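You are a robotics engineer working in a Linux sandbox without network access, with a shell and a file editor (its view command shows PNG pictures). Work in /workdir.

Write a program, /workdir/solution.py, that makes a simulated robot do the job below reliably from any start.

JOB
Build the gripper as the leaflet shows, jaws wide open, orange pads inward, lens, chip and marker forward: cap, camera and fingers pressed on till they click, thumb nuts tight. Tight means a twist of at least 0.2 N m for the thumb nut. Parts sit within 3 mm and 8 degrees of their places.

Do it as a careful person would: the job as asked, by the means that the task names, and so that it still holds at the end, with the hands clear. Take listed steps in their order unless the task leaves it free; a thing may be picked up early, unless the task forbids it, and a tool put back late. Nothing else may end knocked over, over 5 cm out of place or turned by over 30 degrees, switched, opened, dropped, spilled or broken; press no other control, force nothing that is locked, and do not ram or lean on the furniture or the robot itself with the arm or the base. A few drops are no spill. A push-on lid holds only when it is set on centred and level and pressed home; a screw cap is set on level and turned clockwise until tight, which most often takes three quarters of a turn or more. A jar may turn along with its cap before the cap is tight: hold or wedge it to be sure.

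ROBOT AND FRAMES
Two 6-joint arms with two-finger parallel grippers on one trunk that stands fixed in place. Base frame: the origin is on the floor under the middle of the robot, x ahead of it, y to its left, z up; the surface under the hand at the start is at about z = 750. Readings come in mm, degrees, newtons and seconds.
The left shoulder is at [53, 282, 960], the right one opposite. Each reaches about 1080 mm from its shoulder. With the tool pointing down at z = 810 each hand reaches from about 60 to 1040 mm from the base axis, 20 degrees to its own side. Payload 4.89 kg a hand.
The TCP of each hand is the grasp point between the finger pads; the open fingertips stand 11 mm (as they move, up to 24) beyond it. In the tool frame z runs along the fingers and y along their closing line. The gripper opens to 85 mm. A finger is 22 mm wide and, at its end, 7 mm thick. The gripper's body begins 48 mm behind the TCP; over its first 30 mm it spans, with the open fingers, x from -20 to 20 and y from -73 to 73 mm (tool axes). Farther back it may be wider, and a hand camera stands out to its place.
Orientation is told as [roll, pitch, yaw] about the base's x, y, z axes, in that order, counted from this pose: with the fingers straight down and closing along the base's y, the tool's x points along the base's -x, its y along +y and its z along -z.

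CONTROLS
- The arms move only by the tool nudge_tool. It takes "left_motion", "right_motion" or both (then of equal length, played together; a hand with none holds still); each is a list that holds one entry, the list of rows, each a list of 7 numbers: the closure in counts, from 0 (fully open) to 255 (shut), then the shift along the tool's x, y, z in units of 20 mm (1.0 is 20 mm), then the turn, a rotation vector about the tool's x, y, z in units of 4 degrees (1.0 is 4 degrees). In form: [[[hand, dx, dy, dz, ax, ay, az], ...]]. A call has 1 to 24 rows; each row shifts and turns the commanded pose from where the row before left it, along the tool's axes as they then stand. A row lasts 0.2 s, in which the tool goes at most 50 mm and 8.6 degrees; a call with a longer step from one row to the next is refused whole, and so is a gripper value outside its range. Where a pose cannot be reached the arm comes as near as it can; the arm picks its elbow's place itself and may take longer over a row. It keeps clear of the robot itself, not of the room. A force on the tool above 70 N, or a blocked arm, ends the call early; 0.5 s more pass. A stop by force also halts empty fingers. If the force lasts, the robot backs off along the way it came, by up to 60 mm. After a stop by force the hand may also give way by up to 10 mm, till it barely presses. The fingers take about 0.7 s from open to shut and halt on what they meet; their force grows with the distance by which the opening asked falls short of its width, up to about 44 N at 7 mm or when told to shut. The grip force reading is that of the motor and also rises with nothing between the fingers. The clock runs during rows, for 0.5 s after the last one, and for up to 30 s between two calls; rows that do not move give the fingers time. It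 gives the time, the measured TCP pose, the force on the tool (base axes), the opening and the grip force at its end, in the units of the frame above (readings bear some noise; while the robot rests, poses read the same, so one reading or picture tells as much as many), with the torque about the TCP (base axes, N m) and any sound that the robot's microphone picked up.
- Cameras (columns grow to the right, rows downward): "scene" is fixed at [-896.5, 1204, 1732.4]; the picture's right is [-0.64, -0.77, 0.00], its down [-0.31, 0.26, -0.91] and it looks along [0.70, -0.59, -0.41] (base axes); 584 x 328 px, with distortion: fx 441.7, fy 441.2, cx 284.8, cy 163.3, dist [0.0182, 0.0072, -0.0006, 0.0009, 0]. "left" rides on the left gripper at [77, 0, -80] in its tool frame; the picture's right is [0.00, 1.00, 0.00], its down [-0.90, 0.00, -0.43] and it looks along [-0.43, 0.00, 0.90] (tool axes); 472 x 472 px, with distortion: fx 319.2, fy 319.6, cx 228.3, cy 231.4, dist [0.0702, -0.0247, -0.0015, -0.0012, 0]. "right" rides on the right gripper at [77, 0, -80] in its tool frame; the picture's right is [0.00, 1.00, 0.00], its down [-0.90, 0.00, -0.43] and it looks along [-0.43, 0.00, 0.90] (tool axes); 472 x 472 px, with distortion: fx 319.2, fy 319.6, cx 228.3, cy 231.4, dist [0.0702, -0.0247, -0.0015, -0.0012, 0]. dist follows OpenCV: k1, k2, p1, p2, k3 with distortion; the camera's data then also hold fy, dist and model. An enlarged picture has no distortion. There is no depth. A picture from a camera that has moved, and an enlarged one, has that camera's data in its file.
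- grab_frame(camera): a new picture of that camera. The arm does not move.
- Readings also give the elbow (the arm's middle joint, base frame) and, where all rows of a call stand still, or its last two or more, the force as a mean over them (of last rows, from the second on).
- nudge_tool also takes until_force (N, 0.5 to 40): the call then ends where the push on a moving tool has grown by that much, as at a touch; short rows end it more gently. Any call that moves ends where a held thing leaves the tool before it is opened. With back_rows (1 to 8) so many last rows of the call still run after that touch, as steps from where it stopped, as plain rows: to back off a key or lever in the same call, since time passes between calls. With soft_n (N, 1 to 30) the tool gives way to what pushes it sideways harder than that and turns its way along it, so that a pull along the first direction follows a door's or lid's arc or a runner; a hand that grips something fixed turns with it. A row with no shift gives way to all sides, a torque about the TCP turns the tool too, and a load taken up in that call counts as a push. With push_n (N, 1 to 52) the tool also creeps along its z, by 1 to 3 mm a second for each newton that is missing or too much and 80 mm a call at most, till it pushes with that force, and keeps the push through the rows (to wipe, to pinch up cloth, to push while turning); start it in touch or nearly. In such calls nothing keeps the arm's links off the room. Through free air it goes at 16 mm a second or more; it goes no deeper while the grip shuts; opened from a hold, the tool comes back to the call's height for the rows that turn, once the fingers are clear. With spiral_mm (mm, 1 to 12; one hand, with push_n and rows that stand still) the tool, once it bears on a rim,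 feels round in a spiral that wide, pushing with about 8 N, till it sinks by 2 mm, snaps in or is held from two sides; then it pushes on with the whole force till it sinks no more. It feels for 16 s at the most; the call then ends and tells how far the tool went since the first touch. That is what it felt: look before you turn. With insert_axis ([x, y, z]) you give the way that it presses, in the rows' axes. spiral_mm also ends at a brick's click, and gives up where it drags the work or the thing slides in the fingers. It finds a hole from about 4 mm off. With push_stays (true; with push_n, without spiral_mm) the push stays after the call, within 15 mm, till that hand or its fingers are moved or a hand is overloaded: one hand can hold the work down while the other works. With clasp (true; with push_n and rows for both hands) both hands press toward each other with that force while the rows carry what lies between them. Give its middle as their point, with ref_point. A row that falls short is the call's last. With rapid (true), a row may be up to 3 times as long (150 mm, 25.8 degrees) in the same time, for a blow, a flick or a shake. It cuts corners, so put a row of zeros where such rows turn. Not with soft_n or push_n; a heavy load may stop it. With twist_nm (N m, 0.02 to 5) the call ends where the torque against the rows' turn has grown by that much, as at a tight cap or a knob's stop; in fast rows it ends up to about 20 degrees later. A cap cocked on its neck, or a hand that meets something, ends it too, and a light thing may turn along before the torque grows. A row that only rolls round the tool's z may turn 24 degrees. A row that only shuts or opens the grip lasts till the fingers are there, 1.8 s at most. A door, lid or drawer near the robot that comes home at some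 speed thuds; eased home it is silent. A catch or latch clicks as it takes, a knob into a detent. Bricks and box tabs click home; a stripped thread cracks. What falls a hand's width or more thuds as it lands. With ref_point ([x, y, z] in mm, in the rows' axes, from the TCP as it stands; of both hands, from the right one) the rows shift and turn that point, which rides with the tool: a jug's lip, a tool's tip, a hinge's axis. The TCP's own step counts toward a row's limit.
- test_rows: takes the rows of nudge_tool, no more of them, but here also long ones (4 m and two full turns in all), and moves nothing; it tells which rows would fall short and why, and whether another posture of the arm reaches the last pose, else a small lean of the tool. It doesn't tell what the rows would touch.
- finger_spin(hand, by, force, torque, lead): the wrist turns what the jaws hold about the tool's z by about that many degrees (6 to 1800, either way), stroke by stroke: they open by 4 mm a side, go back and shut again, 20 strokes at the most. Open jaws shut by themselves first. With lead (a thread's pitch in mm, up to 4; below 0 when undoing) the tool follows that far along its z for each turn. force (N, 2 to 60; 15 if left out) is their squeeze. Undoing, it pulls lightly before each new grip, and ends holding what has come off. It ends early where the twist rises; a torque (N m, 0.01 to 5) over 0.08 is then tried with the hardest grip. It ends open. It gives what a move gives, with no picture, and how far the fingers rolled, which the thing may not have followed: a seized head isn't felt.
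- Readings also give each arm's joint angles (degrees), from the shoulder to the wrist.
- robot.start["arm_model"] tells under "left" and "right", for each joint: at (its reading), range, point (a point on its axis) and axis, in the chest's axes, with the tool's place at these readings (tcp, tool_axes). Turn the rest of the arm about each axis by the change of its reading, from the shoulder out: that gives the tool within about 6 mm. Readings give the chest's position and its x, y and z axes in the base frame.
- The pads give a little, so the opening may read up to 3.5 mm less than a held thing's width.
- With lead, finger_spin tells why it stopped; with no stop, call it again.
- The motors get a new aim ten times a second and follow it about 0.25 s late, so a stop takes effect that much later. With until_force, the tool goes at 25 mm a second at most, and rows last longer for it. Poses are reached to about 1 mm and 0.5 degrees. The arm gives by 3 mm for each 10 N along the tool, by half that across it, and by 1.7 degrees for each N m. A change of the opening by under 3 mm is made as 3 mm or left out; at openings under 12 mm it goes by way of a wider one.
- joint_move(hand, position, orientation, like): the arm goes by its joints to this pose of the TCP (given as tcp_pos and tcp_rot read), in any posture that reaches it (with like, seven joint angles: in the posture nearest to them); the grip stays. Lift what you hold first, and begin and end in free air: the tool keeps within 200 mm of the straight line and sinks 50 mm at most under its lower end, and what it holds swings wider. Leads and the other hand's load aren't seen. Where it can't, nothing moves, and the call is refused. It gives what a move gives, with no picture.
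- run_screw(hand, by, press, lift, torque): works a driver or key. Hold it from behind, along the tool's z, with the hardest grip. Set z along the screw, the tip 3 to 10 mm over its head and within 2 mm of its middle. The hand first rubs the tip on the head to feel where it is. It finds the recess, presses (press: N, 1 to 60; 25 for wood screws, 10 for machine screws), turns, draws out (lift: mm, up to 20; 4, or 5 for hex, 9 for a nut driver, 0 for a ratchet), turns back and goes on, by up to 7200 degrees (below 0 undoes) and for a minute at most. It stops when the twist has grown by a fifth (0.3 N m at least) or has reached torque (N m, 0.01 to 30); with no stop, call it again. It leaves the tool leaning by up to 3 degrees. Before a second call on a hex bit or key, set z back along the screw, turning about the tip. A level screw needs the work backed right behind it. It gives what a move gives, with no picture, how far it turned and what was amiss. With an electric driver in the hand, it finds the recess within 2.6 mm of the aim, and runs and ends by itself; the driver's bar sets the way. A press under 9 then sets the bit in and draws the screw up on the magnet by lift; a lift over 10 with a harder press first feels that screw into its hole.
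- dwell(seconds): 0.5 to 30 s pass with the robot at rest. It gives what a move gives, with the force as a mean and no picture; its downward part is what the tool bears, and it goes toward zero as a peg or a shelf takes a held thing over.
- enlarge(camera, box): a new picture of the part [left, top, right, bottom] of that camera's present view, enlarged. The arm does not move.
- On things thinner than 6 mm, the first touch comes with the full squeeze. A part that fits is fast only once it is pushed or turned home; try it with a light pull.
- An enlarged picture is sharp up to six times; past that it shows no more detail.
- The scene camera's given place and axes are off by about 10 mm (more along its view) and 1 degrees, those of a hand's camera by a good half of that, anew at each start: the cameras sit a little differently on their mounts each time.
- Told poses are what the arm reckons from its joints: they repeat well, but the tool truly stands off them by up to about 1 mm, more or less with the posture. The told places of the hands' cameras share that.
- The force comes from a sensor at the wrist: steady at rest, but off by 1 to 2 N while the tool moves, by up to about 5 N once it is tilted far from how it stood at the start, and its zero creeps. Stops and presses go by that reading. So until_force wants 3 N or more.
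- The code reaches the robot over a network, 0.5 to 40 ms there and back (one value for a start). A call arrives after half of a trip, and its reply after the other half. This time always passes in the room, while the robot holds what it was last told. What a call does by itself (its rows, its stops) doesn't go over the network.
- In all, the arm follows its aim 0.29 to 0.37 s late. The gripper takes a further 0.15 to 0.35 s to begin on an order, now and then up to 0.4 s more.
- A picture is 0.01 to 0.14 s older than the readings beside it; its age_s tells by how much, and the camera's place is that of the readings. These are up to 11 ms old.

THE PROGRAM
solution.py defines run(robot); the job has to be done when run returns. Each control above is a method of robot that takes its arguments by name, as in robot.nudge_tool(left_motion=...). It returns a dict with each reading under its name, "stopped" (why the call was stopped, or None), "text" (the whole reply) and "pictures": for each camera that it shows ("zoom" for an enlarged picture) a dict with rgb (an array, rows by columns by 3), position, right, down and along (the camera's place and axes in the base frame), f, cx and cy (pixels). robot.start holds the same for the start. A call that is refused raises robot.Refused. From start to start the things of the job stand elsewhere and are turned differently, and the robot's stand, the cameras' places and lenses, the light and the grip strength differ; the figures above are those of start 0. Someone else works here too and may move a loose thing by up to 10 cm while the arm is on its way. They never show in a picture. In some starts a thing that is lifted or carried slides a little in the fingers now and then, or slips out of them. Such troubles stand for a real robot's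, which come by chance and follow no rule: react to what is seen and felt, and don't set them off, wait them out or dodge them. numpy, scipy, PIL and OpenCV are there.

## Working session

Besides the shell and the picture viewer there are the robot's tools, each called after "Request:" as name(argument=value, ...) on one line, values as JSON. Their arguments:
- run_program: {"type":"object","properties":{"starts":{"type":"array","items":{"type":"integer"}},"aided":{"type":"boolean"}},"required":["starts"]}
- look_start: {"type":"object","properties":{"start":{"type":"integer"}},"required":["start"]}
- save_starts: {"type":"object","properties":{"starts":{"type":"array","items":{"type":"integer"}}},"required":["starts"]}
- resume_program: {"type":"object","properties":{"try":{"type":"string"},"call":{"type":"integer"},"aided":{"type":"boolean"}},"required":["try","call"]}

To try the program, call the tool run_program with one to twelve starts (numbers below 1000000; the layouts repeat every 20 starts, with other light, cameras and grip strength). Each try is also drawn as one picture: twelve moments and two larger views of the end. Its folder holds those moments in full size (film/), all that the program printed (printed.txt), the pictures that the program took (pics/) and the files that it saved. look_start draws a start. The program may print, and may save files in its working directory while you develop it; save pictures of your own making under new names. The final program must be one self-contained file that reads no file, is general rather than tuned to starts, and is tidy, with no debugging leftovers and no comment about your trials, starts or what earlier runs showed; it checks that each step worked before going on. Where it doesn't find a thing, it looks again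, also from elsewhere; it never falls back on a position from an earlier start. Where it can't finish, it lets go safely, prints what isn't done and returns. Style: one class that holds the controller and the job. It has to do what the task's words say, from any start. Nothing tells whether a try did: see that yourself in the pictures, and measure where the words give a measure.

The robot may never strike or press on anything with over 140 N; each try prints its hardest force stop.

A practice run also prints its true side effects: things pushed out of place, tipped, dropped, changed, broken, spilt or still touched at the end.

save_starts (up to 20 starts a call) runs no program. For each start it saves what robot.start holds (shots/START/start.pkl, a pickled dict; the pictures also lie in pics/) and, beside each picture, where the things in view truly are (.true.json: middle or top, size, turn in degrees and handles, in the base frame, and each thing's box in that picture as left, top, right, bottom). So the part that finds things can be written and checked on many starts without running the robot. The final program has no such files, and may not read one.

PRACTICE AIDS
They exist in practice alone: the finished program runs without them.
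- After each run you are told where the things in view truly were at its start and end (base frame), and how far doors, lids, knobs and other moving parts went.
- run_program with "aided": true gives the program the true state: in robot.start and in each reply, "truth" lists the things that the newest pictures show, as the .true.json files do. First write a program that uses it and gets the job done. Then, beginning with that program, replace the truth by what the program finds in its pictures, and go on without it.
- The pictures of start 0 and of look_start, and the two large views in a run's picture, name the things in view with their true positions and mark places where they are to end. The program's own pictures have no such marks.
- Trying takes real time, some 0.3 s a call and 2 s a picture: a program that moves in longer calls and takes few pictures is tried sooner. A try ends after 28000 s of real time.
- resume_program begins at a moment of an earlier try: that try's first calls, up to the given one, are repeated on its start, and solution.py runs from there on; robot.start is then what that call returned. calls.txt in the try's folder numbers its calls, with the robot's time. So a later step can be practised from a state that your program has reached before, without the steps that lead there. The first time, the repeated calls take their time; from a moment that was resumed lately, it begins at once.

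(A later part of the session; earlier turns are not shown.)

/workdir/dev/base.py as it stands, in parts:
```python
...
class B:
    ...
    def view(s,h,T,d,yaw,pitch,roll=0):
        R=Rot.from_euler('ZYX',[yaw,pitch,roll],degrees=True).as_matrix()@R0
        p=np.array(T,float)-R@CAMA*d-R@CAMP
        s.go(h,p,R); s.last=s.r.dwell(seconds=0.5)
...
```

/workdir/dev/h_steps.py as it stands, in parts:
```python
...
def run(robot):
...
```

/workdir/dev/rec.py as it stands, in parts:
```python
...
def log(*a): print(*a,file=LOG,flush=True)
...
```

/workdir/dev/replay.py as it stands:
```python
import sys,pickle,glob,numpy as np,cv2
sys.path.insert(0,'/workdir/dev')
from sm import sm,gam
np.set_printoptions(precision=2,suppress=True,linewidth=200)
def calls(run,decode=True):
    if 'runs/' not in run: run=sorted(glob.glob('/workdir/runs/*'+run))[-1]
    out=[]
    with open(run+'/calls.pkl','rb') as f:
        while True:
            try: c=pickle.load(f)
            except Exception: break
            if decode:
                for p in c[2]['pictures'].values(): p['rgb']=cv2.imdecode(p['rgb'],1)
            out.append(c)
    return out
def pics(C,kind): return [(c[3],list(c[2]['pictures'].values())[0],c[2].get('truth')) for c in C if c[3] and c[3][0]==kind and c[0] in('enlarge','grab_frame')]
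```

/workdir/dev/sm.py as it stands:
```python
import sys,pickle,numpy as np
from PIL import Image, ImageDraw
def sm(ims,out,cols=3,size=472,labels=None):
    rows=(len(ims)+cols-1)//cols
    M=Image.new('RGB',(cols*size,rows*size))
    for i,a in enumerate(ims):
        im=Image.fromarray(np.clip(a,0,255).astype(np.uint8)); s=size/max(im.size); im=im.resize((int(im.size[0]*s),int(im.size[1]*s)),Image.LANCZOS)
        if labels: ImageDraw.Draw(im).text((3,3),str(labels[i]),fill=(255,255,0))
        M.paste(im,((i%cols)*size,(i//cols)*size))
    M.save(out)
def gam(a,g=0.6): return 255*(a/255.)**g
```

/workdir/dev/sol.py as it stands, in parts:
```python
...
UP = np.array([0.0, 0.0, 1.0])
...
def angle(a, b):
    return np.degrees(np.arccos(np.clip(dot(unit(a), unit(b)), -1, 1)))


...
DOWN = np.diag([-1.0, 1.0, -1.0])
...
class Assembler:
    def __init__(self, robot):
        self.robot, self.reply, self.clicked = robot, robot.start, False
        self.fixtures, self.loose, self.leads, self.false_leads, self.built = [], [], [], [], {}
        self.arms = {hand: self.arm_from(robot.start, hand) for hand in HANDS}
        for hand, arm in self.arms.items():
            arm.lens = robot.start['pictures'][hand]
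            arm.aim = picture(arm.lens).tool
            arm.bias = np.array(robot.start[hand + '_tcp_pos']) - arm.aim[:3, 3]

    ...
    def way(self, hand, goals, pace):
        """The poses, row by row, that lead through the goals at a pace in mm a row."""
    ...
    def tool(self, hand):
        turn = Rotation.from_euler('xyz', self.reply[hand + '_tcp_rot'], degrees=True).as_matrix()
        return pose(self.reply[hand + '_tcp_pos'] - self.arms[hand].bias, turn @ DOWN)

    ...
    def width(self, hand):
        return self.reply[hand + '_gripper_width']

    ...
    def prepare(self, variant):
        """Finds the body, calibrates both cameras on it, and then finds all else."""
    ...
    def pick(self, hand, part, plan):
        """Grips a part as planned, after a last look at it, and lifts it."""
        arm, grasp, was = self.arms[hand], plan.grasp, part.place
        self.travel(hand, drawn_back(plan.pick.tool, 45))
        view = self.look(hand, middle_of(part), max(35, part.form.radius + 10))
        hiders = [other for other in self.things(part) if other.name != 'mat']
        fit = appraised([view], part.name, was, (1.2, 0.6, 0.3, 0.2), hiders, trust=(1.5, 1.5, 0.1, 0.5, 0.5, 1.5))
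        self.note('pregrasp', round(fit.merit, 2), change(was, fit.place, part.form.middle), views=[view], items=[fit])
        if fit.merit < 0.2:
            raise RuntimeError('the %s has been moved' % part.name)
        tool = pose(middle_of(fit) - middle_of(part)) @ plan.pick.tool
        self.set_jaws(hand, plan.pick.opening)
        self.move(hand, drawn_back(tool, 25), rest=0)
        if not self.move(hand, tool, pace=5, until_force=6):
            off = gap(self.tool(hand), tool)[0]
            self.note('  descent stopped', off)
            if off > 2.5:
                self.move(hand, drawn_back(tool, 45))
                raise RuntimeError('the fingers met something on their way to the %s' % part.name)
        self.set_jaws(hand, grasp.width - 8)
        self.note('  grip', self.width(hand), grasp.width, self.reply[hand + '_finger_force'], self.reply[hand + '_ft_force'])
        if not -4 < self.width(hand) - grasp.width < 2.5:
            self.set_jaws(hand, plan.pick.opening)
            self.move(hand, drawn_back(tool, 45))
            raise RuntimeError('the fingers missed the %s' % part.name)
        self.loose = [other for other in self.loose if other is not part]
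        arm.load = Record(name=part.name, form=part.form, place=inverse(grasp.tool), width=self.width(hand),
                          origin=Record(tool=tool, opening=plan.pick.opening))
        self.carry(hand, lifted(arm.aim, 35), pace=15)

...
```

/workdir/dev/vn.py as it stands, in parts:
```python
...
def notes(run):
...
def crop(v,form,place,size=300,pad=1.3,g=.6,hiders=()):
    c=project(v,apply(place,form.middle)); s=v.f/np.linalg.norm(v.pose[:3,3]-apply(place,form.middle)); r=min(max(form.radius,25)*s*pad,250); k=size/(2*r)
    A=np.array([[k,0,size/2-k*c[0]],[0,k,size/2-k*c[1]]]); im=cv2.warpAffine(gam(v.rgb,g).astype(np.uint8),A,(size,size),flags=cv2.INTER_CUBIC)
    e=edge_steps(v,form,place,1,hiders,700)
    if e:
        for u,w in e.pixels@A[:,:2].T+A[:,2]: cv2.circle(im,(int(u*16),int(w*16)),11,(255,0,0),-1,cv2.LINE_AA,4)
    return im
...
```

```bash
cd /workdir && cat > dev/txt.py <<'E'
import sys
from replay import *
for a in sys.argv[1:]:
    run,*ns=a.split(':'); C=calls(run.replace('_','_start'),False)
    for n in ns:
        lo,_,hi=n.partition('-')
        for k in range(int(lo),int(hi or lo)+1):
            name,kw,r,_=C[k]; h='left' if 'left_motion' in kw else 'right' if 'right_motion' in kw else None
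            if not h: print(run,k,name); continue
            rows=np.array(kw[h+'_motion'][0]); o={a:b for a,b in kw.items() if 'motion' not in a}
            print(run,k,'%.1f'%r['clock'],h[0],len(rows),'rows g%d'%rows[0,0],o or '',r[h+'_tcp_pos'],r[h+'_tcp_rot'],'F',r[h+'_ft_force'],'w',r[h+'_gripper_width'],r[h+'_finger_force'],(r['stopped'] or '')[:150],r.get('heard') or '',*[('%s=%s'%(a,b))[:300] for a,b in r.items() if not a.startswith(('left_','right_','chest')) and a not in('clock','stopped','heard','text','pictures')])
E
cd dev; python3 txt.py 016_205:536-540 016_206:507-510:575-579 016_201:677-681 016_203:563-564 016_208:204
```

```text
016_205 536 903.4 r 1 rows g255  [629.5, -409.8, 831.0] [0.1, -0.3, 90.1] F [0.3, 0.5, 0.4] w 4.0 25.6   right joints allow a turn about the tool's z of=[270.0, -70.0]
016_205 537 904.9 r 4 rows g255  [629.4, -409.7, 865.7] [0.1, -0.3, 90.1] F [0.1, -0.1, 0.5] w 4.0 25.7   right joints allow a turn about the tool's z of=[270.0, -70.0]
016_205 538 906.4 r 15 rows g255  [620.5, -349.3, 930.6] [0.0, 0.0, 80.1] F [0.4, 0.0, 0.7] w 0.0 21.7 stopped in row 4 (right hand): the held thing left the tool; the commanded pose is now the measured one  right joints allow a turn about the tool's z of=[260.0, -80.0] stopped in row 4 (right hand)=the held thing left the tool; the commanded pose is now the measured one
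016_205 539 908.1 r 5 rows g255  [620.1, -349.4, 930.7] [0.0, -0.1, 80.1] F [0.4, 0.0, 0.6] w 0.0 21.6   right joints allow a turn about the tool's z of=[260.0, -80.0]
016_205 540 909.6 r 4 rows g255  [620.2, -349.1, 960.4] [0.0, -0.1, 80.1] F [-0.7, -0.2, 0.3] w 0.0 22.6   right joints allow a turn about the tool's z of=[260.0, -80.0]
016_206 507 833.1 r 5 rows g0  [467.8, -272.3, 869.4] [-0.1, -0.1, -20.1] F [-0.6, -0.1, -0.5] w 84.7 0.1   right joints allow a turn about the tool's z of=[150.0, -190.0]
016_206 508 enlarge
016_206 509 839.5 r 23 rows g0  [402.4, -420.3, 813.1] [-9.4, 50.4, -140.8] F [1.2, -2.3, 0.1] w 84.7 0.0   right hand out of reach, approached as far as the arm can=row 22 (row 22: the arm would meet the robot's body; short by 7.0 mm and 0.0 degrees) right joints allow a turn about the tool's z of=[110.0, -230.0]
016_206 510 840.4 r 1 rows g0  [402.2, -420.2, 813.2] [-9.2, 50.4, -140.7] F [0.6, -1.8, 0.4] w 84.7 0.1   right joints allow a turn about the tool's z of=[110.0, -230.0]
016_206 575 941.8 r 1 rows g213  [606.8, -269.9, 793.9] [-0.1, 22.6, -131.7] F [0.5, 0.1, 0.7] w 22.0 42.6   right joints allow a turn about the tool's z of=[40.0, -300.0]
016_206 576 943.3 r 4 rows g213  [606.9, -270.1, 829.0] [-0.1, 22.6, -131.7] F [1.1, -0.6, -0.3] w 22.0 43.3   right joints allow a turn about the tool's z of=[40.0, -300.0]
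016_206 577 946.8 r 19 rows g213  [526.8, -316.2, 854.5] [-2.8, 17.4, -36.7] F [-0.7, -0.2, 0.7] w 14.1 0.1 stopped in row 15 (right hand): the held thing left the tool; the commanded pose is now the measured one  right joints allow a turn about the tool's z of=[140.0, -200.0] stopped in row 15 (right hand)=the held thing left the tool; the commanded pose is now the measured one
016_206 578 948.4 r 5 rows g213  [526.9, -316.3, 854.4] [-2.8, 17.3, -36.8] F [-0.5, -0.2, 0.3] w 14.1 0.1   right joints allow a turn about the tool's z of=[140.0, -200.0]
016_206 579 949.9 r 4 rows g213  [526.8, -315.8, 883.7] [-2.8, 17.3, -36.8] F [0.0, -0.8, 0.0] w 14.1 0.0   right joints allow a turn about the tool's z of=[140.0, -200.0]
016_201 677 1142.7 r 7 rows g198 {'until_force': 6} [437.9, -153.9, 778.5] [-0.1, 44.8, -116.9] F [-0.7, -1.3, -1.1] w 18.7 0.2   right joints allow a turn about the tool's z of=[50.0, -290.0]
016_201 678 1144.0 r 1 rows g255  [437.9, -153.9, 778.4] [-0.1, 44.8, -116.9] F [-0.7, -1.2, -1.0] w 7.9 25.7   right joints allow a turn about the tool's z of=[50.0, -290.0]
016_201 679 1145.2 r 4 rows g255  [436.5, -153.9, 812.9] [-0.1, 44.8, -117.0] F [-0.4, -0.9, -1.9] w 0.0 20.7 stopped in row 4 (right hand): the held thing left the tool; the commanded pose is now the measured one  right joints allow a turn about the tool's z of=[50.0, -290.0] stopped in row 4 (right hand)=the held thing left the tool; the commanded pose is now the measured one
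016_201 680 1146.9 r 5 rows g255  [436.6, -153.9, 813.1] [-0.1, 44.8, -116.9] F [-0.5, -0.7, -1.6] w 0.0 21.4   right joints allow a turn about the tool's z of=[50.0, -290.0]
016_201 681 1148.4 r 4 rows g255  [436.6, -154.3, 842.6] [-0.1, 44.8, -116.9] F [-0.3, -0.8, -2.2] w 0.0 21.3   right joints allow a turn about the tool's z of=[50.0, -290.0]
016_203 563 enlarge
016_203 564 923.9 r 10 rows g0  [368.1, -295.2, 872.1] [11.7, -35.4, -48.3] F [0.9, 0.4, 1.5] w 84.8 0.1   right hand out of reach, approached as far as the arm can=row 7 (row 7: the arm would meet the robot's body; short by 17.0 mm and 6.0 degrees) right joints allow a turn about the tool's z of=[120.0, -230.0]
016_208 204 303.7 l 13 rows g0  [412.0, 291.7, 861.5] [-10.1, -29.5, 22.6] F [0.5, -0.5, 1.1] w 85.3 0.1   left hand out of reach, approached as far as the arm can=row 8 (row 8: the arm would meet the robot's body; short by 4.0 mm and 7.0 degrees) left joints allow a turn about the tool's z of=[190.0, -150.0]
```

```bash
cd /workdir && cat > dev/stat.py <<'E'
import sys,re,glob,numpy as np
run=sys.argv[1]
for f in sorted(glob.glob('/workdir/runs/%s_*/log.txt'%run)):
    k=f.split('start')[1].split('/')[0]; step=''
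    for l in open(f):
        l=l.rstrip()
        if l.startswith('====='): step=' '.join(l.split()[1:-4])
        m=re.search(r' (load|CHECK [a-z ]+?|base|carrier|pregrasp) (\d\.\d\d) \[([^\]]*)\]',l)
        if m:
            s=float(m[2]); v=np.array(m[3].split(),float); t=m[1].split()[0]
            lim={'load':(.4,2,3),'CHECK':(.45,1.2,2),'base':(.55,1.2,.6),'carrier':(.5,1.2,1.5),'pregrasp':(.45,1.5,2)}[t]
            if s<lim[0] or np.linalg.norm(v[:3])>lim[1] or np.linalg.norm(v[3:])>lim[2]: print(k,step,'|',l[:120])
E
python3 dev/stat.py 016 | grep -v "200 camera\|208 rear roller"; grep -v "^@\|STOP" runs/016_start205/log.txt | sed -n '/===== front roller/,/===== pinion/p' | cut -c1-180
```

```text
200 motor | 95/155 CHECK motor 0.56 [ 0.54 -0.27 1.05 -1.89 -0.69 -0.54] #6
200 front cover | 264/395   base 0.54 [-0.01 0.04 0.19 -0.05 0.05 0.03] #45
200 front cover | 264/395 CHECK front cover 0.64 [-0.17 0.  0.56 -2.31 0.03 -0.58] #46
200 rear cover | 291/430   base 0.52 [-0.  0.31 0.23 -0.02 0.03 -0.15] #51
200 cap | 309/460   load 0.60 [-0.82 0.32 0.58 0.17 3.3 -0. ] #57
200 marker tile | 500/818 CHECK marker tile 0.56 [-0.13 -0.43 1.19 0.53 0.81 -0.23] #84
200 driver card | 517/844   base 0.72 [-0.67 1.18 0.01 0.01 0.03 0.06] #87
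201 front cover | 258/384 CHECK front cover 0.68 [-0.47 -0.44 0.21 -2.1 -0.23 -0.1 ] #44
201 cap | 304/457   carrier 0.75 [-0.  0.14 -0.01 -0.01 0.  1.54] #54
201 cap | 317/475   carrier 0.62 [ 0.96 -1.04 -0.08 -0.02 -0.01 -1.81] #57
201 cap | 317/475 CHECK cap 0.78 [ 0.57 -1.09 -0.09 1.17 0.24 0. ] #58
201 camera | 536/884   base 0.86 [ 0.94 -0.99 0.01 0.02 -0.  0.02] #88
201 camera | 541/896   base 0.94 [-0.5  1.71 -0.04 -0.  0.  0.07] #90
201 camera | 546/917   base 0.66 [ 0.3 -1.97 0.  0.03 0.  0.03] #92
201 camera | 551/936   base 0.19 [-1.25 0.81 -0.02 0.  -0.  -0.05] #94
201 camera | 577/976   base 0.30 [-1.2  0.89 -0.02 -0.  -0.01 -0.02] #98
201 camera | 603/1017   base 0.27 [-1.43 0.21 -0.01 -0.  -0.01 0.01] #102
201 camera | 629/1057   base 0.33 [-1.32 -0.47 0.01 -0.01 -0.  -0.01] #106
201 left finger | 730/1208   load 0.66 [ 2.59 -0.2  0.85 0.64 -0.67 0.27] #118
202 motor | 77/136 pregrasp 0.03 [ 0.13 0.39 0.  -0.05 0.01 0.24] #2
203 front cover | 259/392 CHECK front cover 0.73 [-0.29 0.11 0.34 -2.26 0.16 0.03] #44
204 rear roller | 140/228   load 0.46 [-0.75 -0.21 -0.46 0.07 3.83 -0. ] #16
205 left finger | 718/1157   carrier 0.83 [-1.14 -0.38 0.02 0.06 -0.04 -0.82] #106
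206 motor | 96/159 CHECK motor 0.57 [ 0.46 -0.51 -0.99 0.17 0.44 -0.05] #6
206 front cover | 261/400 CHECK front cover 0.76 [-0.19 0.29 0.07 2.62 0.16 -0.11] #44
206 cap | 306/466   load 0.61 [-0.42 0.41 0.11 0.23 -3.23 0.06] #55
206 cap | 321/483 CHECK cap 0.76 [ 0.02 1.34 -0.14 -0.83 0.24 -0.01] #61
206 left finger | 651/1043   load 0.37 [-0.2  0.34 -0.02 0.31 -0.17 0.28] #104
207 motor | 95/158 CHECK motor 0.55 [ 0.14 -0.15 -0.57 -0.62 1.22 -1.48] #6
207 front cover | 258/376 CHECK front cover 0.73 [ 0.09 0.4  0.19 2.05 -0.1 -0.16] #44
207 rear cover | 267/390 pregrasp 0.02 [ 0.11 -0.39 -0.  -0.03 0.02 -0.83] #46
207 cap | 372/540   load 0.66 [-0.54 0.12 0.05 0.18 -3.61 0.02] #61
207 camera | 590/936   base 0.84 [-0.85 0.67 -0.01 -0.02 0.01 -0.6 ] #94
208 motor | 95/161 CHECK motor 0.56 [ 0.44 -0.06 -0.21 0.78 -0.6  1.94] #6
===== front roller 95 157.4 cpu 41
102/165 inspect roller [0.77 0.77 0.77 0.77] [] [479.44 256.4  758.37] 0.16 floor 0.35 #7
102/165 plan left front roller cost 1.44 0.00 0.01 tilt 0.00 0.08 w 15.80 26.80 
104/170 pregrasp 0.71 [ 0.06 0.01 -0.  0.15 -0.03 0. ] #8
108/176   grip 16.00 15.80 21.30 [-0.50 -0.50 1.30] 
112/181   base 0.71 [-0.32 -0.15 -0.14 -0.01 -0.03 -0.01] #9
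112/181   load 0.64 [ 0.09 0.38 -0.24 -0.13 0.8  0.01] #10
112/181   correct [-0.69 -0.46 -0.24 -0.21 -0.87 -0. ] 
114/186   down -0.20 True [-0.70 -0.20 1.20] 
122/194   base 0.68 [-0.1 -0.14 -0.17 -0.05 0.  -0.06] #11
122/194 CHECK front roller 0.72 [-0.13 0.11 -0.26 0.59 -0.15 0. ] #12
===== rear roller 122 194.4 cpu 45
129/202 inspect roller [0.61 0.60 0.59 0.60] [] [584.12 188.57 758.34] 2.15 floor 0.04 #13
129/202 plan left rear roller cost 1.44 0.00 0.02 tilt 0.00 0.04 w 15.80 26.80 
131/207 pregrasp 0.55 [ 0.02 -0.07 -0.  0.12 0.15 0.01] #14
135/213   grip 7.20 15.80 0.10 [-0.50 0.10 1.20] 
137/216 TROUBLE the fingers missed the roller 
144/222 inspect roller [0.01] [] [583.46 188.49 758.54] 0.46 floor 0.47 #15
152/235 inspect roller [0.29 0.26 0.25 0.26] [] [ 487.7  -247.92  758.01] 3.30 floor -0.44 #16
160/247 inspect roller [0.17 0.19 0.18 0.13] [] [485.   317.69 763.49] 90.93 floor -2.60 #17
199/299 inspect roller [0.62 0.61 0.62 0.61] [] [512.13 180.28 758.51] 0.92 floor 0.39 #18
199/299 plan left rear roller cost 1.44 0.00 0.02 tilt 0.00 0.04 w 15.80 26.80 
201/306 pregrasp 0.59 [0.26 0.28 0.  0.02 0.03 0.01] #19
205/312   grip 16.00 15.80 21.90 [-0.90 0.20 0.60] 
209/317   base 0.77 [ 0.54 0.25 -0.09 0.02 -0.02 0.03] #20
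209/317   load 0.67 [ 0.33 0.38 -0.16 0.12 1.27 0.01] #21
209/317   correct [ 0.65 -0.21 -0.08 -0.01 -1.29 -0. ] 
211/322   down -0.04 True [-1.50 0.40 0.90] 
219/330   base 0.65 [-0.28 0.02 0.35 -0.03 -0.03 0.07] #22
219/330 CHECK rear roller 0.70 [-0.13 0.2  0.18 0.88 -0.32 -0. ] #23
===== pinion 219 329.9 cpu 73
```

```bash
cd /workdir
cd dev; grep -l test_rows ../runs/*/calls.txt | head; cat > t1.py <<'E'
from replay import *
from sol import *
for run,k,h in ('016_start206',509,'right'),('016_start203',564,'right'),('016_start208',204,'left'):
    C=calls(run,False); r=C[k][2]
    R=Rotation.from_euler('xyz',r[h+'_tcp_rot'],degrees=True).as_matrix()@DOWN; p=np.array(r[h+'_tcp_pos'])
    print(run,p,'z',R[:,2],'x',R[:,0],'wc',p-242*R[:,2],'cam',p+R@[77,0,-80],r[h+'_joint angles'],r[h+'_elbow'])
print(C[0][2]['arm_model']['left'])
E
python3 t1.py; python3 vn.py 016_200:96 016_201:88:90:92:94:98:106
```

```text
../runs/006_start1/calls.txt
016_start206 [ 402.4 -420.3  813.1] z [ 0.49  0.61 -0.63] x [0.49 0.4  0.77] wc [ 284.82 -567.2   965.29] cam [ 401.57 -437.84  922.74] [-63.2, 3.3, 0.0, 159.0, 135.0, 45.0, 61.7] [77.0, -438.0, 1384.0]
016_start203 [ 368.1 -295.2  872.1] z [ 0.53 -0.29 -0.8 ] x [-0.54  0.61 -0.58] wc [ 240.14 -225.35 1065.26] cam [ 284.05 -225.25  891.35] [16.9, 0.1, 0.0, 159.1, 187.1, 115.4, 55.0] [59.0, -413.1, 1385.2]
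016_start208 [412.  291.7 861.5] z [ 0.51  0.02 -0.86] x [-0.8  -0.33 -0.49] wc [ 287.38  285.79 1068.86] cam [308.93 263.99 892.13] [0.0, 0.7, 0.0, 159.0, 190.6, 91.4, 19.5] [64.9, 412.9, 1384.9]
{'at': [3.6, 14.48, 0.0, 91.04, 105.52, 90.01, 3.6], 'range': [[-170.0, 170.0], [-95.0, 112.0], [0.0, 0.0], [2.0, 164.0], [-66.0, 273.0], [-170.0, 170.0], [-175.0, 175.0]], 'point': [[60.0, 420.0, 0.0], [51.3, 282.3, 0.0], [51.3, 282.3, 0.0], [165.6, 406.3, 411.5], [542.6, 382.6, 306.6], [534.6, 255.9, 306.6], [634.4, 249.6, 206.6]], 'axis': [[0.0, 0.0, -1.0], [0.0628, 0.998, 0.0], [0.0, 0.0, 0.0], [0.0628, 0.998, 0.0], [-0.0628, -0.998, 0.0], [0.998, -0.0628, 0.0001], [-0.0001, -0.0001, 1.0]], 'slides': [False, False, False, False, False, False, False], 'tcp': [634.4, 249.6, 64.6], 'tool_axes': [[-1.0, 0.0, -0.0001], [0.0, 1.0, 0.0001], [0.0001, 0.0001, -1.0]]}Traceback (most recent call last):
  File "/workdir/dev/vn.py", line 2, in <module>
    from cl import mk
  File "/workdir/dev/cl.py", line 2, in <module>
    TR=pickle.load(open('dev/truth.pkl','rb'))
                   ~~~~^^^^^^^^^^^^^^^^^^^^^^
FileNotFoundError: [Errno 2] No such file or directory: 'dev/truth.pkl'
```

```bash
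cd /workdir && python3 dev/vn.py 016_200:96 016_201:88:90:92:94:98:106 016_207:94; grep -v "^@\|STOP" runs/016_start201/log.txt | sed -n '/===== camera/,/===== left finger/p' | cut -c1-150 | head -60
```

```text
===== camera 498 824.8 cpu 74
505/833 inspect camera [0.63 0.52 0.39 0.63] [0.39 0.52 0.40] [ 670.18 -210.45  764.53] 88.81 floor -0.09 #83
505/833 plan right None cost 0.00 0.00 0.78 tilt 0.00 0.00 w 34 45 
507/836 pregrasp 0.64 [-0.08 -0.18 0.01 0.05 -0.2 -0. ] #84
511/843   grip 34.00 34 25.30 [-0.60 -0.30 0.30] 
514/849   load 0.72 [-0.18 -0.01 0.32 -0.05 -1.49 -0.04] #85
517/853   put [ 0.03 0.1 -1.77 0.12 -0.03 0.05] stopped in row 5 (right hand): the force on the tool changed by as much as was asked; the commanded po
526/863 inspect camera [0.73 0.73 0.59 0.41] [0.42 0.59 0.38] [ 561.49 -181.17  763.35] 80.83 floor -0.63 #86
526/863 plan right camera in its stand cost 0.00 0.96 1.41 tilt 35.84 42.10 w 34 45 
528/870 pregrasp 0.71 [-0.24 -0.77 -0.04 0.33 -0.41 0.12] #87
532/876   grip 34.00 34 25.00 [-0.10 -1.30 -0.70] 
536/884   base 0.86 [ 0.94 -0.99 0.01 0.02 -0.  0.02] #88
536/884   load 0.48 [ 0.36 -0.14 0.13 -0.75 -0.18 -0.27] #89
536/884   correct [ 1.23 -1.26 0.3  0.17 0.71 0.12] 
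538/886   down 19.27 True [-1.30 -0.40 -0.10] 
539/894   spiral [ 0.78 -3.85 5.17 0.36 0.25 0.01] stopped in row 3 (right hand): it sank and bears again, or is held from two sides; the commanded po
541/896   base 0.94 [-0.5  1.71 -0.04 -0.  0.  0.07] #90
541/896   load 0.53 [ 0.31 0.07 0.12 -0.12 0.45 -0.01] #91
541/896   correct [-0.63 1.81 0.7 -0.48 0.08 0.2 ] 
543/898   down 19.30 True [-0.20 -1.20 -0.70] 
544/916   spiral [ 1.21 0.35 19.  0.62 0.15 -0.92] None None [-2.00 1.20 6.90] 
546/917   base 0.66 [ 0.3 -1.97 0.  0.03 0.  0.03] #92
546/917   load 0.49 [-0.19 0.08 -0.11 -0.17 -0.31 -0.01] #93
546/917   correct [ 0.14 -1.89 0.62 0.51 0.42 -0.91] 
548/919   down 19.32 True [0.00 -0.70 -0.20] 
549/935   spiral [-2.57 1.02 5.42 -0.14 0.67 -0.16] stopped in row 3 (right hand): it sank and bears again, or is held from two sides; the commanded p
551/936   base 0.19 [-1.25 0.81 -0.02 0.  -0.  -0.05] #94
551/936 TROUBLE the stand is not where it was 
553/939   recover 34.00 34.00 
555/945   load 0.44 [ 0.09 0.01 0.33 0.13 0.32 -0.18] #95
558/948   put [-0.31 0.28 3.72 0.44 -0.01 -0.12] stopped in row 3 (right hand): the force on the tool changed by as much as was asked; the commanded p
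567/958 inspect camera [0.71 0.58 0.25 0.56] [0.33 0.58 0.34] [ 563.18 -178.3   764.09] 81.54 floor 0.12 #96
567/958 plan right camera in its stand cost 0.00 0.67 1.80 tilt 29.04 49.63 w 34 45 
569/961 pregrasp 0.74 [-0.34 -0.87 -0.05 -0.12 0.04 -0.05] #97
573/968   grip 34.00 34 25.50 [0.00 -0.80 0.00] 
577/976   base 0.30 [-1.2  0.89 -0.02 -0.  -0.01 -0.02] #98
577/976 TROUBLE the stand is not where it was 
579/979   recover 34.00 34.00 
581/985   load 0.63 [-0.87 0.13 0.88 0.18 0.03 -0.32] #99
584/988   put [-0.31 -0.16 -0.14 -0.19 -0.12 0.05] stopped in row 5 (right hand): the force on the tool changed by as much as was asked; the commanded
593/999 inspect camera [0.72 0.58 0.25 0.72] [0.34 0.58 0.36] [ 562.34 -179.3   763.95] 81.53 floor -0.00 #100
593/999 plan right camera in its stand cost 0.00 0.67 1.80 tilt 29.03 49.63 w 34 45 
595/1002 pregrasp 0.79 [-0.1 -0.49 -0.02 -0.05 0.04 -0.04] #101
599/1009   grip 34.00 34 25.60 [-0.50 -1.20 0.20] 
603/1017   base 0.27 [-1.43 0.21 -0.01 -0.  -0.01 0.01] #102
603/1017 TROUBLE the stand is not where it was 
605/1020   recover 34.00 34.00 
607/1025   load 0.63 [-0.65 0.03 0.77 0.23 0.12 -0.12] #103
610/1029   put [ 0.55 -0.35 -0.28 -0.13 -0.08 -0.02] stopped in row 5 (right hand): the force on the tool changed by as much as was asked; the command
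619/1039 inspect camera [0.71 0.71 0.57 0.71] [0.29 0.57 0.28] [ 562.63 -180.19  763.89] 81.54 floor -0.09 #104
619/1039 plan right camera in its stand cost 0.00 0.68 1.80 tilt 29.04 49.63 w 34 45 
621/1043 pregrasp 0.75 [-0.18 -0.7 -0.04 -0.17 -0.04 -0.01] #105
625/1049   grip 34.00 34 25.50 [-0.50 -1.10 -1.00] 
629/1057   base 0.33 [-1.32 -0.47 0.01 -0.01 -0.  -0.01] #106
629/1057   load 0.66 [-0.49 -0.02 0.48 0.3  0.14 -0.32] #107
629/1057   correct [-1.08 0.23 0.28 -0.2  0.3 -0.24] 
631/1061   down 1.58 True [0.20 -1.40 0.30] 
632/1078   spiral [ 1.04 0.65 1.38 0.56 0.16 -1.13] None None [-1.20 1.00 4.20] 
641/1090 inspect camera [0.61 0.53 0.31 0.61] [0.21 0.53 0.21] [ 687.51 -180.87  758.39] 0.21 floor 0.36 #108
641/1090 plan right camera cost 0.50 0.00 0.01 tilt 0.00 0.26 w 26 37 
```

View /workdir/pics/a.png

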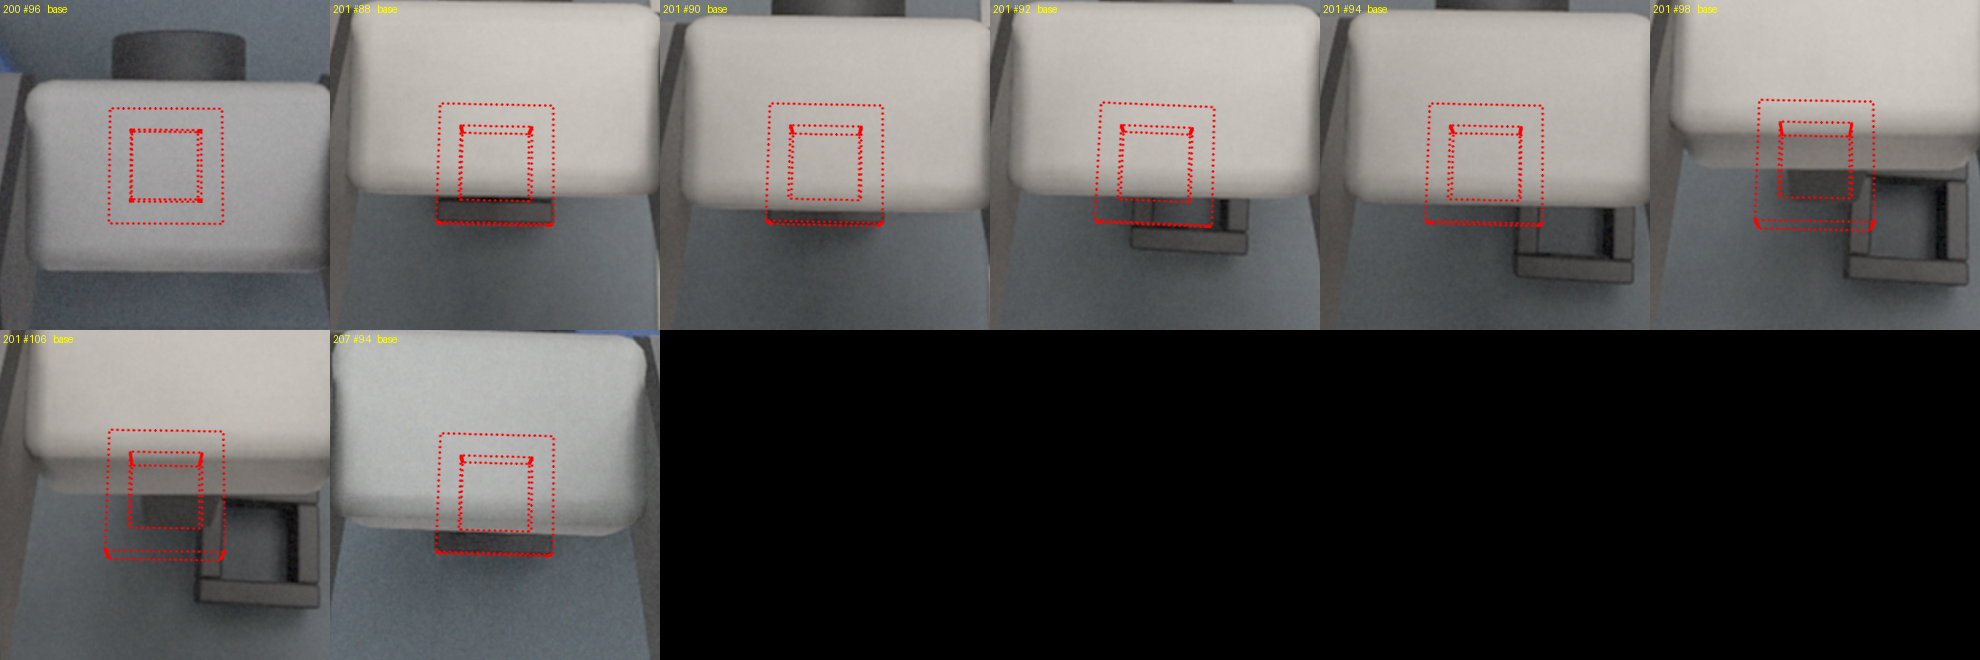

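```bash
cd /workdir && head -26 runs/016_start201/log.txt | grep "stand\|mat\|camera"; cd dev; python3 txt.py 016_201:534-551:627-634 | cut -c1-190; cd ..; cat > dev/t1.py <<'E'
from vn import *
g=notes('016_start201')
for n in 88,89,91,93,106,107:
    N=g(n); print(n,N.what,N.items[0].place[:3,3],angle(N.items[0].place[:3,2],UP),N.views[0].tool[:3,3])
ims=[]
for n in 83,86,108:
    N=g(n); st=[t for t in N.things if t.name=='stand'][0]
    for v in N.views: ims.append(crop(v,st.form,st.place,330))
sm(ims,'pics/a.png',5,330,['']*len(ims))
E
python3 dev/t1.py
```

```text
   mat 0.71 [589. 320. 754.] 0.00 
   mat 0.70 [ 599. -241.  753.] 0.01 
   stand 0.55 [ 687. -180.  764.] 3.57 
   camera 0.45 [ 713. -202.  761.] 90.22 
016_201 534 882.6 r 23 rows g177  [684.8, -187.1, 874.4] [2.8, 42.0, -87.9] F [-0.3, -1.1, -2.0] w 34.0 25.7   right joints allow a turn about the tool's z of=[90.0, -250.0]
016_201 535 883.9 r 3 rows g177 {'until_force': 6} [685.0, -187.0, 864.0] [2.8, 42.0, -87.8] F [0.0, -1.8, -1.8] w 34.0 25.3   right joints allow a turn about the tool's z of=[90.0, -250.0]
016_201 536 enlarge
016_201 537 885.0 r 2 rows g177 {'until_force': 8} [686.5, -188.6, 864.0] [1.9, 42.1, -88.5] F [-0.7, -0.3, -1.7] w 34.0 25.5   right joints allow a turn about the tool's z of=[90.0, -250.0]
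016_201 538 886.1 r 8 rows g177 {'until_force': 6} [686.6, -188.7, 863.7] [1.9, 42.1, -88.5] F [-1.3, -0.4, -0.1] w 34.0 25.2 stopped in row 3 (right hand): the force on the tool changed by 
016_201 539 894.5 r 3 rows g177 {'push_n': 10, 'spiral_mm': 2.5, 'insert_axis': [-0.6704266189587992, -0.02460034136752326, 0.7415679144866467]} [686.9, -192.3, 849.6] [1.4, 42.6, -88.7] F [
016_201 540 896.0 r 4 rows g177  [686.5, -188.7, 863.8] [1.8, 42.2, -88.5] F [-0.7, -1.3, -2.7] w 34.0 25.7   right joints allow a turn about the tool's z of=[90.0, -250.0]
016_201 541 enlarge
016_201 542 897.1 r 2 rows g177 {'until_force': 8} [685.5, -186.0, 864.5] [1.4, 41.8, -88.8] F [-0.5, -1.4, -2.3] w 34.0 25.6   right joints allow a turn about the tool's z of=[90.0, -250.0]
016_201 543 898.2 r 8 rows g177 {'until_force': 6} [685.4, -186.6, 863.7] [1.4, 41.9, -88.8] F [-0.2, -1.2, -0.7] w 34.0 25.3 stopped in row 3 (right hand): the force on the tool changed by 
016_201 544 915.5 r 3 rows g177 {'push_n': 10, 'spiral_mm': 2.5, 'insert_axis': [-0.6678325554710465, -0.018185152298596297, 0.7440893616286205]} [686.9, -186.4, 863.4] [1.4, 42.4, -89.5] F 
016_201 545 916.6 r 2 rows g177  [686.0, -186.7, 863.3] [2.1, 41.5, -87.0] F [-0.1, 0.4, 4.1] w 34.0 25.7   right joints allow a turn about the tool's z of=[90.0, -250.0]
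016_201 546 enlarge
016_201 547 917.7 r 2 rows g177 {'until_force': 8} [685.6, -189.5, 863.6] [1.2, 41.8, -88.7] F [0.7, -0.5, 1.9] w 34.0 25.5   right joints allow a turn about the tool's z of=[90.0, -250.0]
016_201 548 918.8 r 8 rows g177 {'until_force': 6} [685.5, -189.7, 863.6] [1.2, 41.9, -88.7] F [0.0, -0.7, -0.2] w 34.0 25.3 stopped in row 3 (right hand): the force on the tool changed by a
016_201 549 934.6 r 3 rows g177 {'push_n': 10, 'spiral_mm': 2.5, 'insert_axis': [-0.6678325554710467, -0.015587684925203515, 0.7441483064092023]} [683.5, -187.7, 849.7] [0.5, 42.0, -89.2] F 
016_201 550 936.1 r 4 rows g177  [686.4, -188.2, 863.8] [1.6, 42.0, -88.6] F [-0.4, -2.0, -2.1] w 34.0 25.8   right joints allow a turn about the tool's z of=[90.0, -250.0]
016_201 551 enlarge
016_201 627 1055.8 r 23 rows g177  [684.8, -190.2, 873.2] [3.5, 49.6, -87.4] F [-0.8, -1.9, -1.8] w 34.0 25.1   right joints allow a turn about the tool's z of=[90.0, -250.0]
016_201 628 1057.0 r 3 rows g177 {'until_force': 6} [684.9, -190.3, 863.6] [3.7, 49.6, -87.3] F [-0.8, -1.7, -1.6] w 34.0 24.9   right joints allow a turn about the tool's z of=[90.0, -250.0
016_201 629 enlarge
016_201 630 1058.2 r 2 rows g177 {'until_force': 8} [683.3, -190.1, 864.6] [3.2, 49.4, -88.0] F [0.0, -1.6, -1.9] w 34.0 25.4   right joints allow a turn about the tool's z of=[90.0, -250.0]
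016_201 631 1060.7 r 8 rows g177 {'until_force': 6} [683.4, -190.1, 845.5] [3.2, 49.5, -88.0] F [0.2, -1.4, 0.3] w 34.0 25.4 stopped in row 8 (right hand): the force on the tool changed by a
016_201 632 1077.9 r 3 rows g177 {'push_n': 10, 'spiral_mm': 2.5, 'insert_axis': [-0.7604059656000308, -0.03625316747266388, 0.6484354056712845]} [684.8, -189.5, 845.3] [2.8, 50.0, -89.3] F 
016_201 633 1079.8 r 1 rows g120  [684.8, -189.8, 845.4] [2.8, 50.0, -89.3] F [-0.6, -1.2, -1.6] w 44.8 0.0   right joints allow a turn about the tool's z of=[90.0, -250.0]
016_201 634 1081.7 r 6 rows g120  [683.3, -228.3, 875.2] [3.3, 49.7, -87.9] F [0.0, -1.0, -2.1] w 44.8 0.0   right joints allow a turn about the tool's z of=[100.0, -240.0]
88   base [ 688.66 -181.82  756.56] 3.549330318424034 [ 685.12 -187.48  863.35]
89   load [ 688.51 -180.82  776.27] 4.119770617267702 [ 685.12 -187.48  863.35]
91   load [ 688.93 -181.2   775.89] 3.2192921140333213 [ 686.52 -188.81  862.9 ]
93   load [ 688.86 -180.91  775.86] 4.189953734666835 [ 686.1  -187.12  862.95]
106   base [ 687.14 -182.53  756.53] 3.5329482063838262 [ 685.14 -190.58  862.78]
107   load [ 688.63 -182.45  776.29] 3.5560956292889974 [ 685.14 -190.58  862.78]
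```

View /workdir/pics/a.png

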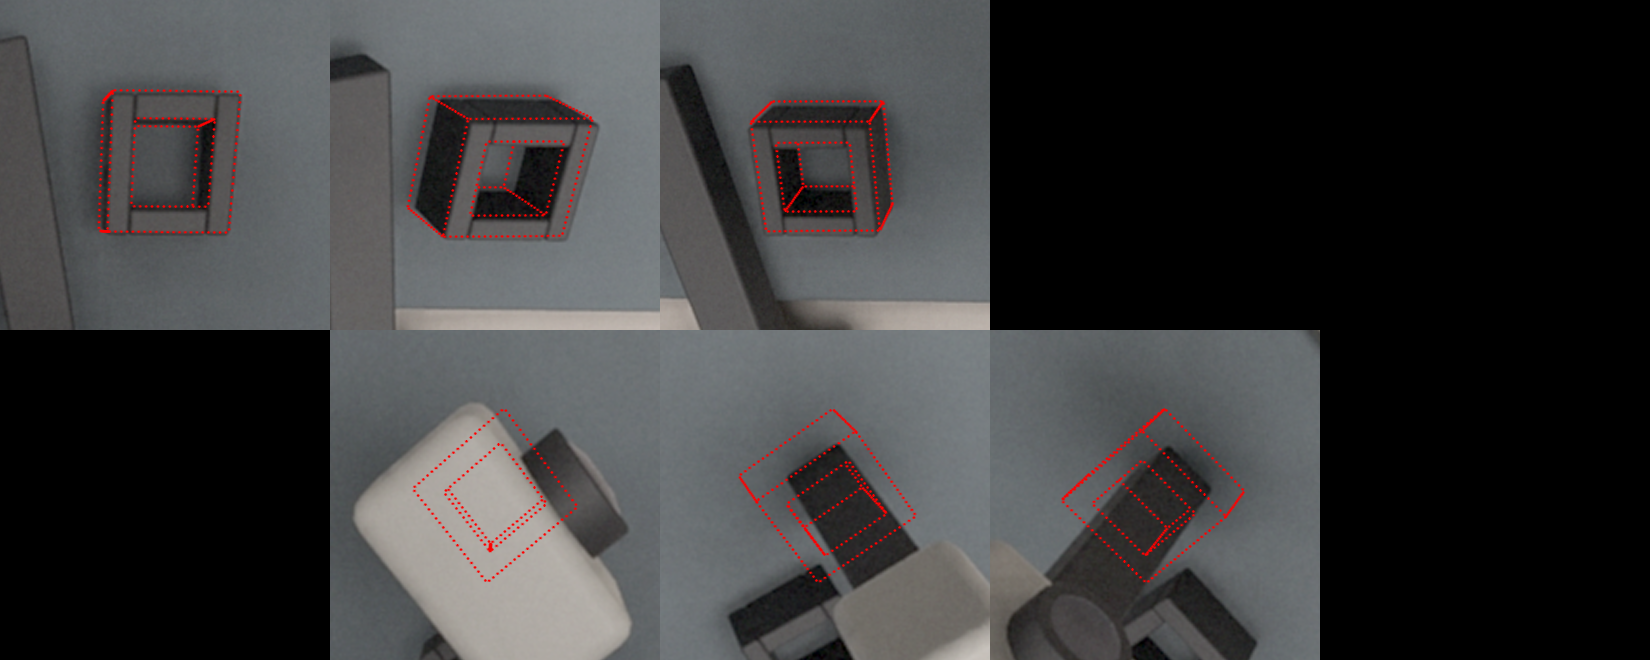

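```bash
cd /workdir && sed -n 1,80p dev/tools.py; cat dev/sm.py dev/cl.py
```

```text
from replay import *
import sol
from sol import *
from scipy.spatial import cKDTree
DEG=np.array([1,1,1,57.3,57.3,57.3])
def overlay(view,items,hiders=(),up=2,g=0.7):
    im=cv2.resize(gam(view.rgb,g).astype(np.uint8),None,fx=up,fy=up,interpolation=cv2.INTER_CUBIC)
    for n,(form,place) in enumerate(items):
        e=edge_steps(view,form,place,1,hiders,3000)
        if e:
            for u,v in e.pixels: cv2.circle(im,(int(((u+.5)*up-.5)*16),int(((v+.5)*up-.5)*16)),14,[(255,0,0),(0,255,0),(255,0,255),(0,255,255)][n%4],-1,cv2.LINE_AA,4)
    return im
def NS(P): return Record(**P)
def dimfit(groups,make,P,widths,fixed=(),play=0.2,limit=600,hold=1e-2):
    """groups: [views, place, (hiders)]; per-view shifts; fits params"""
    names=[k for k in P if k not in fixed]; P=dict(P); nP=len(names)
    shifts=[np.zeros((len(G[0]),3)) for G in groups]
    for width in widths:
        sh=make(NS(P)); pcs=sh.pieces; rows=[]
        for k,s in enumerate(pcs):
            for a,b,_,_ in s.edges:
                ia=np.argmin(np.linalg.norm(s.corners-a,axis=1)); ib=np.argmin(np.linalg.norm(s.corners-b,axis=1)); n=max(1,round(np.linalg.norm(b-a)/sh.spacing))
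                for t in (np.arange(n)+.5)/n: rows.append((k,ia,ib,t,*(a+(b-a)*t)))
        rows=np.array(rows); off=np.cumsum([0]+[len(s.corners) for s in pcs]); rows=rows[cKDTree(rows[:,4:]).query(sh.edges.point)[1]]
        A=(off[rows[:,0].astype(int)]+rows[:,1]).astype(int);B=(off[rows[:,0].astype(int)]+rows[:,2]).astype(int);t=rows[:,3:4]
        C0=np.vstack([s.corners for s in pcs]); D=[]
        k1,k2=sol.edge_points,sol.face_points; sol.edge_points=sol.face_points=lambda f:None
        for k in names:
            dC=(np.vstack([s.corners for s in make(NS({**P,k:P[k]+0.01})).pieces])-C0)/0.01; D.append(dC[A]*(1-t)+dC[B]*t)
        sol.edge_points,sol.face_points=k1,k2
        D=np.array(D).reshape(nP,len(A),3); tree=cKDTree(sh.edges.point)
        HP=np.eye(nP)*.3; gP=np.zeros(nP); back=[]; sc=[]; info=np.zeros(nP)
        for G,S in zip(groups,shifts):
            place=G[1]; c=apply(place,sh.middle); n=nP+6+3*len(G[0]); H=np.zeros((n,n)); g=np.zeros(n)
            for i,v in enumerate(G[0]):
                e=edge_steps(v,sh,place,2*width+.7,G[2] if len(G)>2 else (),limit)
                if not e: continue
                X=apply(place,e.points); r,w=matches(e,X+S[i],width); sc.append(matches(e,X+S[i],.25)[1].mean()); d=e.ways
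                J=np.c_[np.einsum('kni,ni->nk',D[:,tree.query(e.points)[1]],d@place[:3,:3]),d,np.cross(X-c,d),d]
                w=w/(width**2+e.blur**2)*25/len(w); ix=np.r_[0:nP+6,nP+6+3*i:nP+9+3*i]
                H[np.ix_(ix,ix)]+=J.T@(J*w[:,None]); g[ix]+=J.T@(w*r)
            pr=np.r_[np.zeros(nP),np.array([1,1,1,100,100,100])*hold,np.full(3*len(G[0]),play**-2.)]; H+=np.diag(pr); g[nP+6:]-=S.ravel()/play**2
            K=np.linalg.solve(H[nP:,nP:],np.c_[H[nP:,:nP],g[nP:]]); R=H[:nP,:nP]-H[:nP,nP:]@K[:,:-1]; HP+=R; gP+=g[:nP]-H[:nP,nP:]@K[:,-1]; back.append((K,c)); info+=np.diag(R)
        s=np.linalg.solve(HP,gP)
        for i,k in enumerate(names): P[k]+=s[i]
        for G,S,(K,c) in zip(groups,shifts,back):
            q=K[:,-1]-K[:,:-1]@s; G[1]=nudged(G[1],q[:6],c); S+=q[6:].reshape(-1,3)
    print('score %.2f'%np.mean(sc),' '.join('%s=%.2f%s'%(k,P[k],'?' if info[i]<3 else '') for i,k in enumerate(names)))
    return P
def body_truth(C):
    for c in C:
        for t in c[2].get('truth') or []:
            if t['name']=='gripper body': return pose(t['centre'],turned('z',t['yaw'])[:3,:3])@pose((0,-3,-39))
def with_jaws(v,w,jaw): v.hiders=[(jaw,v.tool@h@pose((0,w/2,fingertips(w)))) for h in HALVES]; return v
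def handeye(tools,seen,place,w=(.4,.08)):
    def res(x):
        X=nudged(MOUNT,x[:6]); B=nudged(place,x[6:])
        return np.concatenate([change(B,T@X@c,(0,0,50))*DEG/np.repeat(w,3) for T,c in zip(tools,seen)])
    s=least_squares(res,np.zeros(12),x_scale=np.tile(1/DEG,2)); return nudged(MOUNT,s.x[:6]),nudged(place,s.x[6:]),s.fun.reshape(-1,6)*np.repeat(w,3)
import sys,pickle,numpy as np
from PIL import Image, ImageDraw
def sm(ims,out,cols=3,size=472,labels=None):
    rows=(len(ims)+cols-1)//cols
    M=Image.new('RGB',(cols*size,rows*size))
    for i,a in enumerate(ims):
        im=Image.fromarray(np.clip(a,0,255).astype(np.uint8)); s=size/max(im.size); im=im.resize((int(im.size[0]*s),int(im.size[1]*s)),Image.LANCZOS)
        if labels: ImageDraw.Draw(im).text((3,3),str(labels[i]),fill=(255,255,0))
        M.paste(im,((i%cols)*size,(i//cols)*size))
    M.save(out)
def gam(a,g=0.6): return 255*(a/255.)**g
from tools import *
TR=pickle.load(open('dev/truth.pkl','rb'))
KS=(102,108,109,113,116,118,119)
def mk(C,d,w=85):
    r=C[d['n']][2]; p=dict(list(r['pictures'].values())[0]); p['rgb']=cv2.imdecode(p['rgb'],1); v=picture(p,white=d['white']); v.pose,v.tool=d['pose'],d['tool']
    v.hiders=[Record(form=jaw_shape(),place=j) for j in d['jaws']] if 'jaws' in d else jaws(v.tool,w); return v
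def close(k):
    run=f'runs/014_start{k}'; C=calls(run,False); out,things=pickle.load(open(run+'/close.pkl','rb'))
    things=[Record(name=n,form=kind(n).form,place=p) for n,p in things]
    return [Record(k=k,name=n,point=p,views=[mk(C,d) for d in V],mats=[t for t in things if t.name=='mat'],things=things) for n,p,V in out]
def everything(): return [g for k in KS for g in close(k)]
if __name__=='__main__':
    G=everything(); ims=[]; L=[]
    def near(k,p): return min([g for g in G if g.k==k],key=lambda g:np.linalg.norm((g.point-p)[:2]))
    sel=[near(102,(514,289,0)),near(108,(469,286,0)),near(118,(549,321,0)),near(116,(620,413,0)),near(113,(739,195,0)),near(108,(706,317,0))]+[g for g in G if g.name=='stand'][:2]+[g for g in G if g.name=='camera'][:2]
    for g in sel:
        for v in g.views:
            c=np.clip(project(v,g.point).astype(int),130,342); r=130 if g.name!='camera' else 0
            ims.append(gam(v.rgb[c[1]-r:c[1]+r,c[0]-r:c[0]+r] if r else v.rgb,.7)); L.append('%d %s'%(g.k,g.name))
    sm(ims,'pics/a.png',6,270,L)
    print([(g.k,g.point.round()) for g in G if g.name=='stand'])
```

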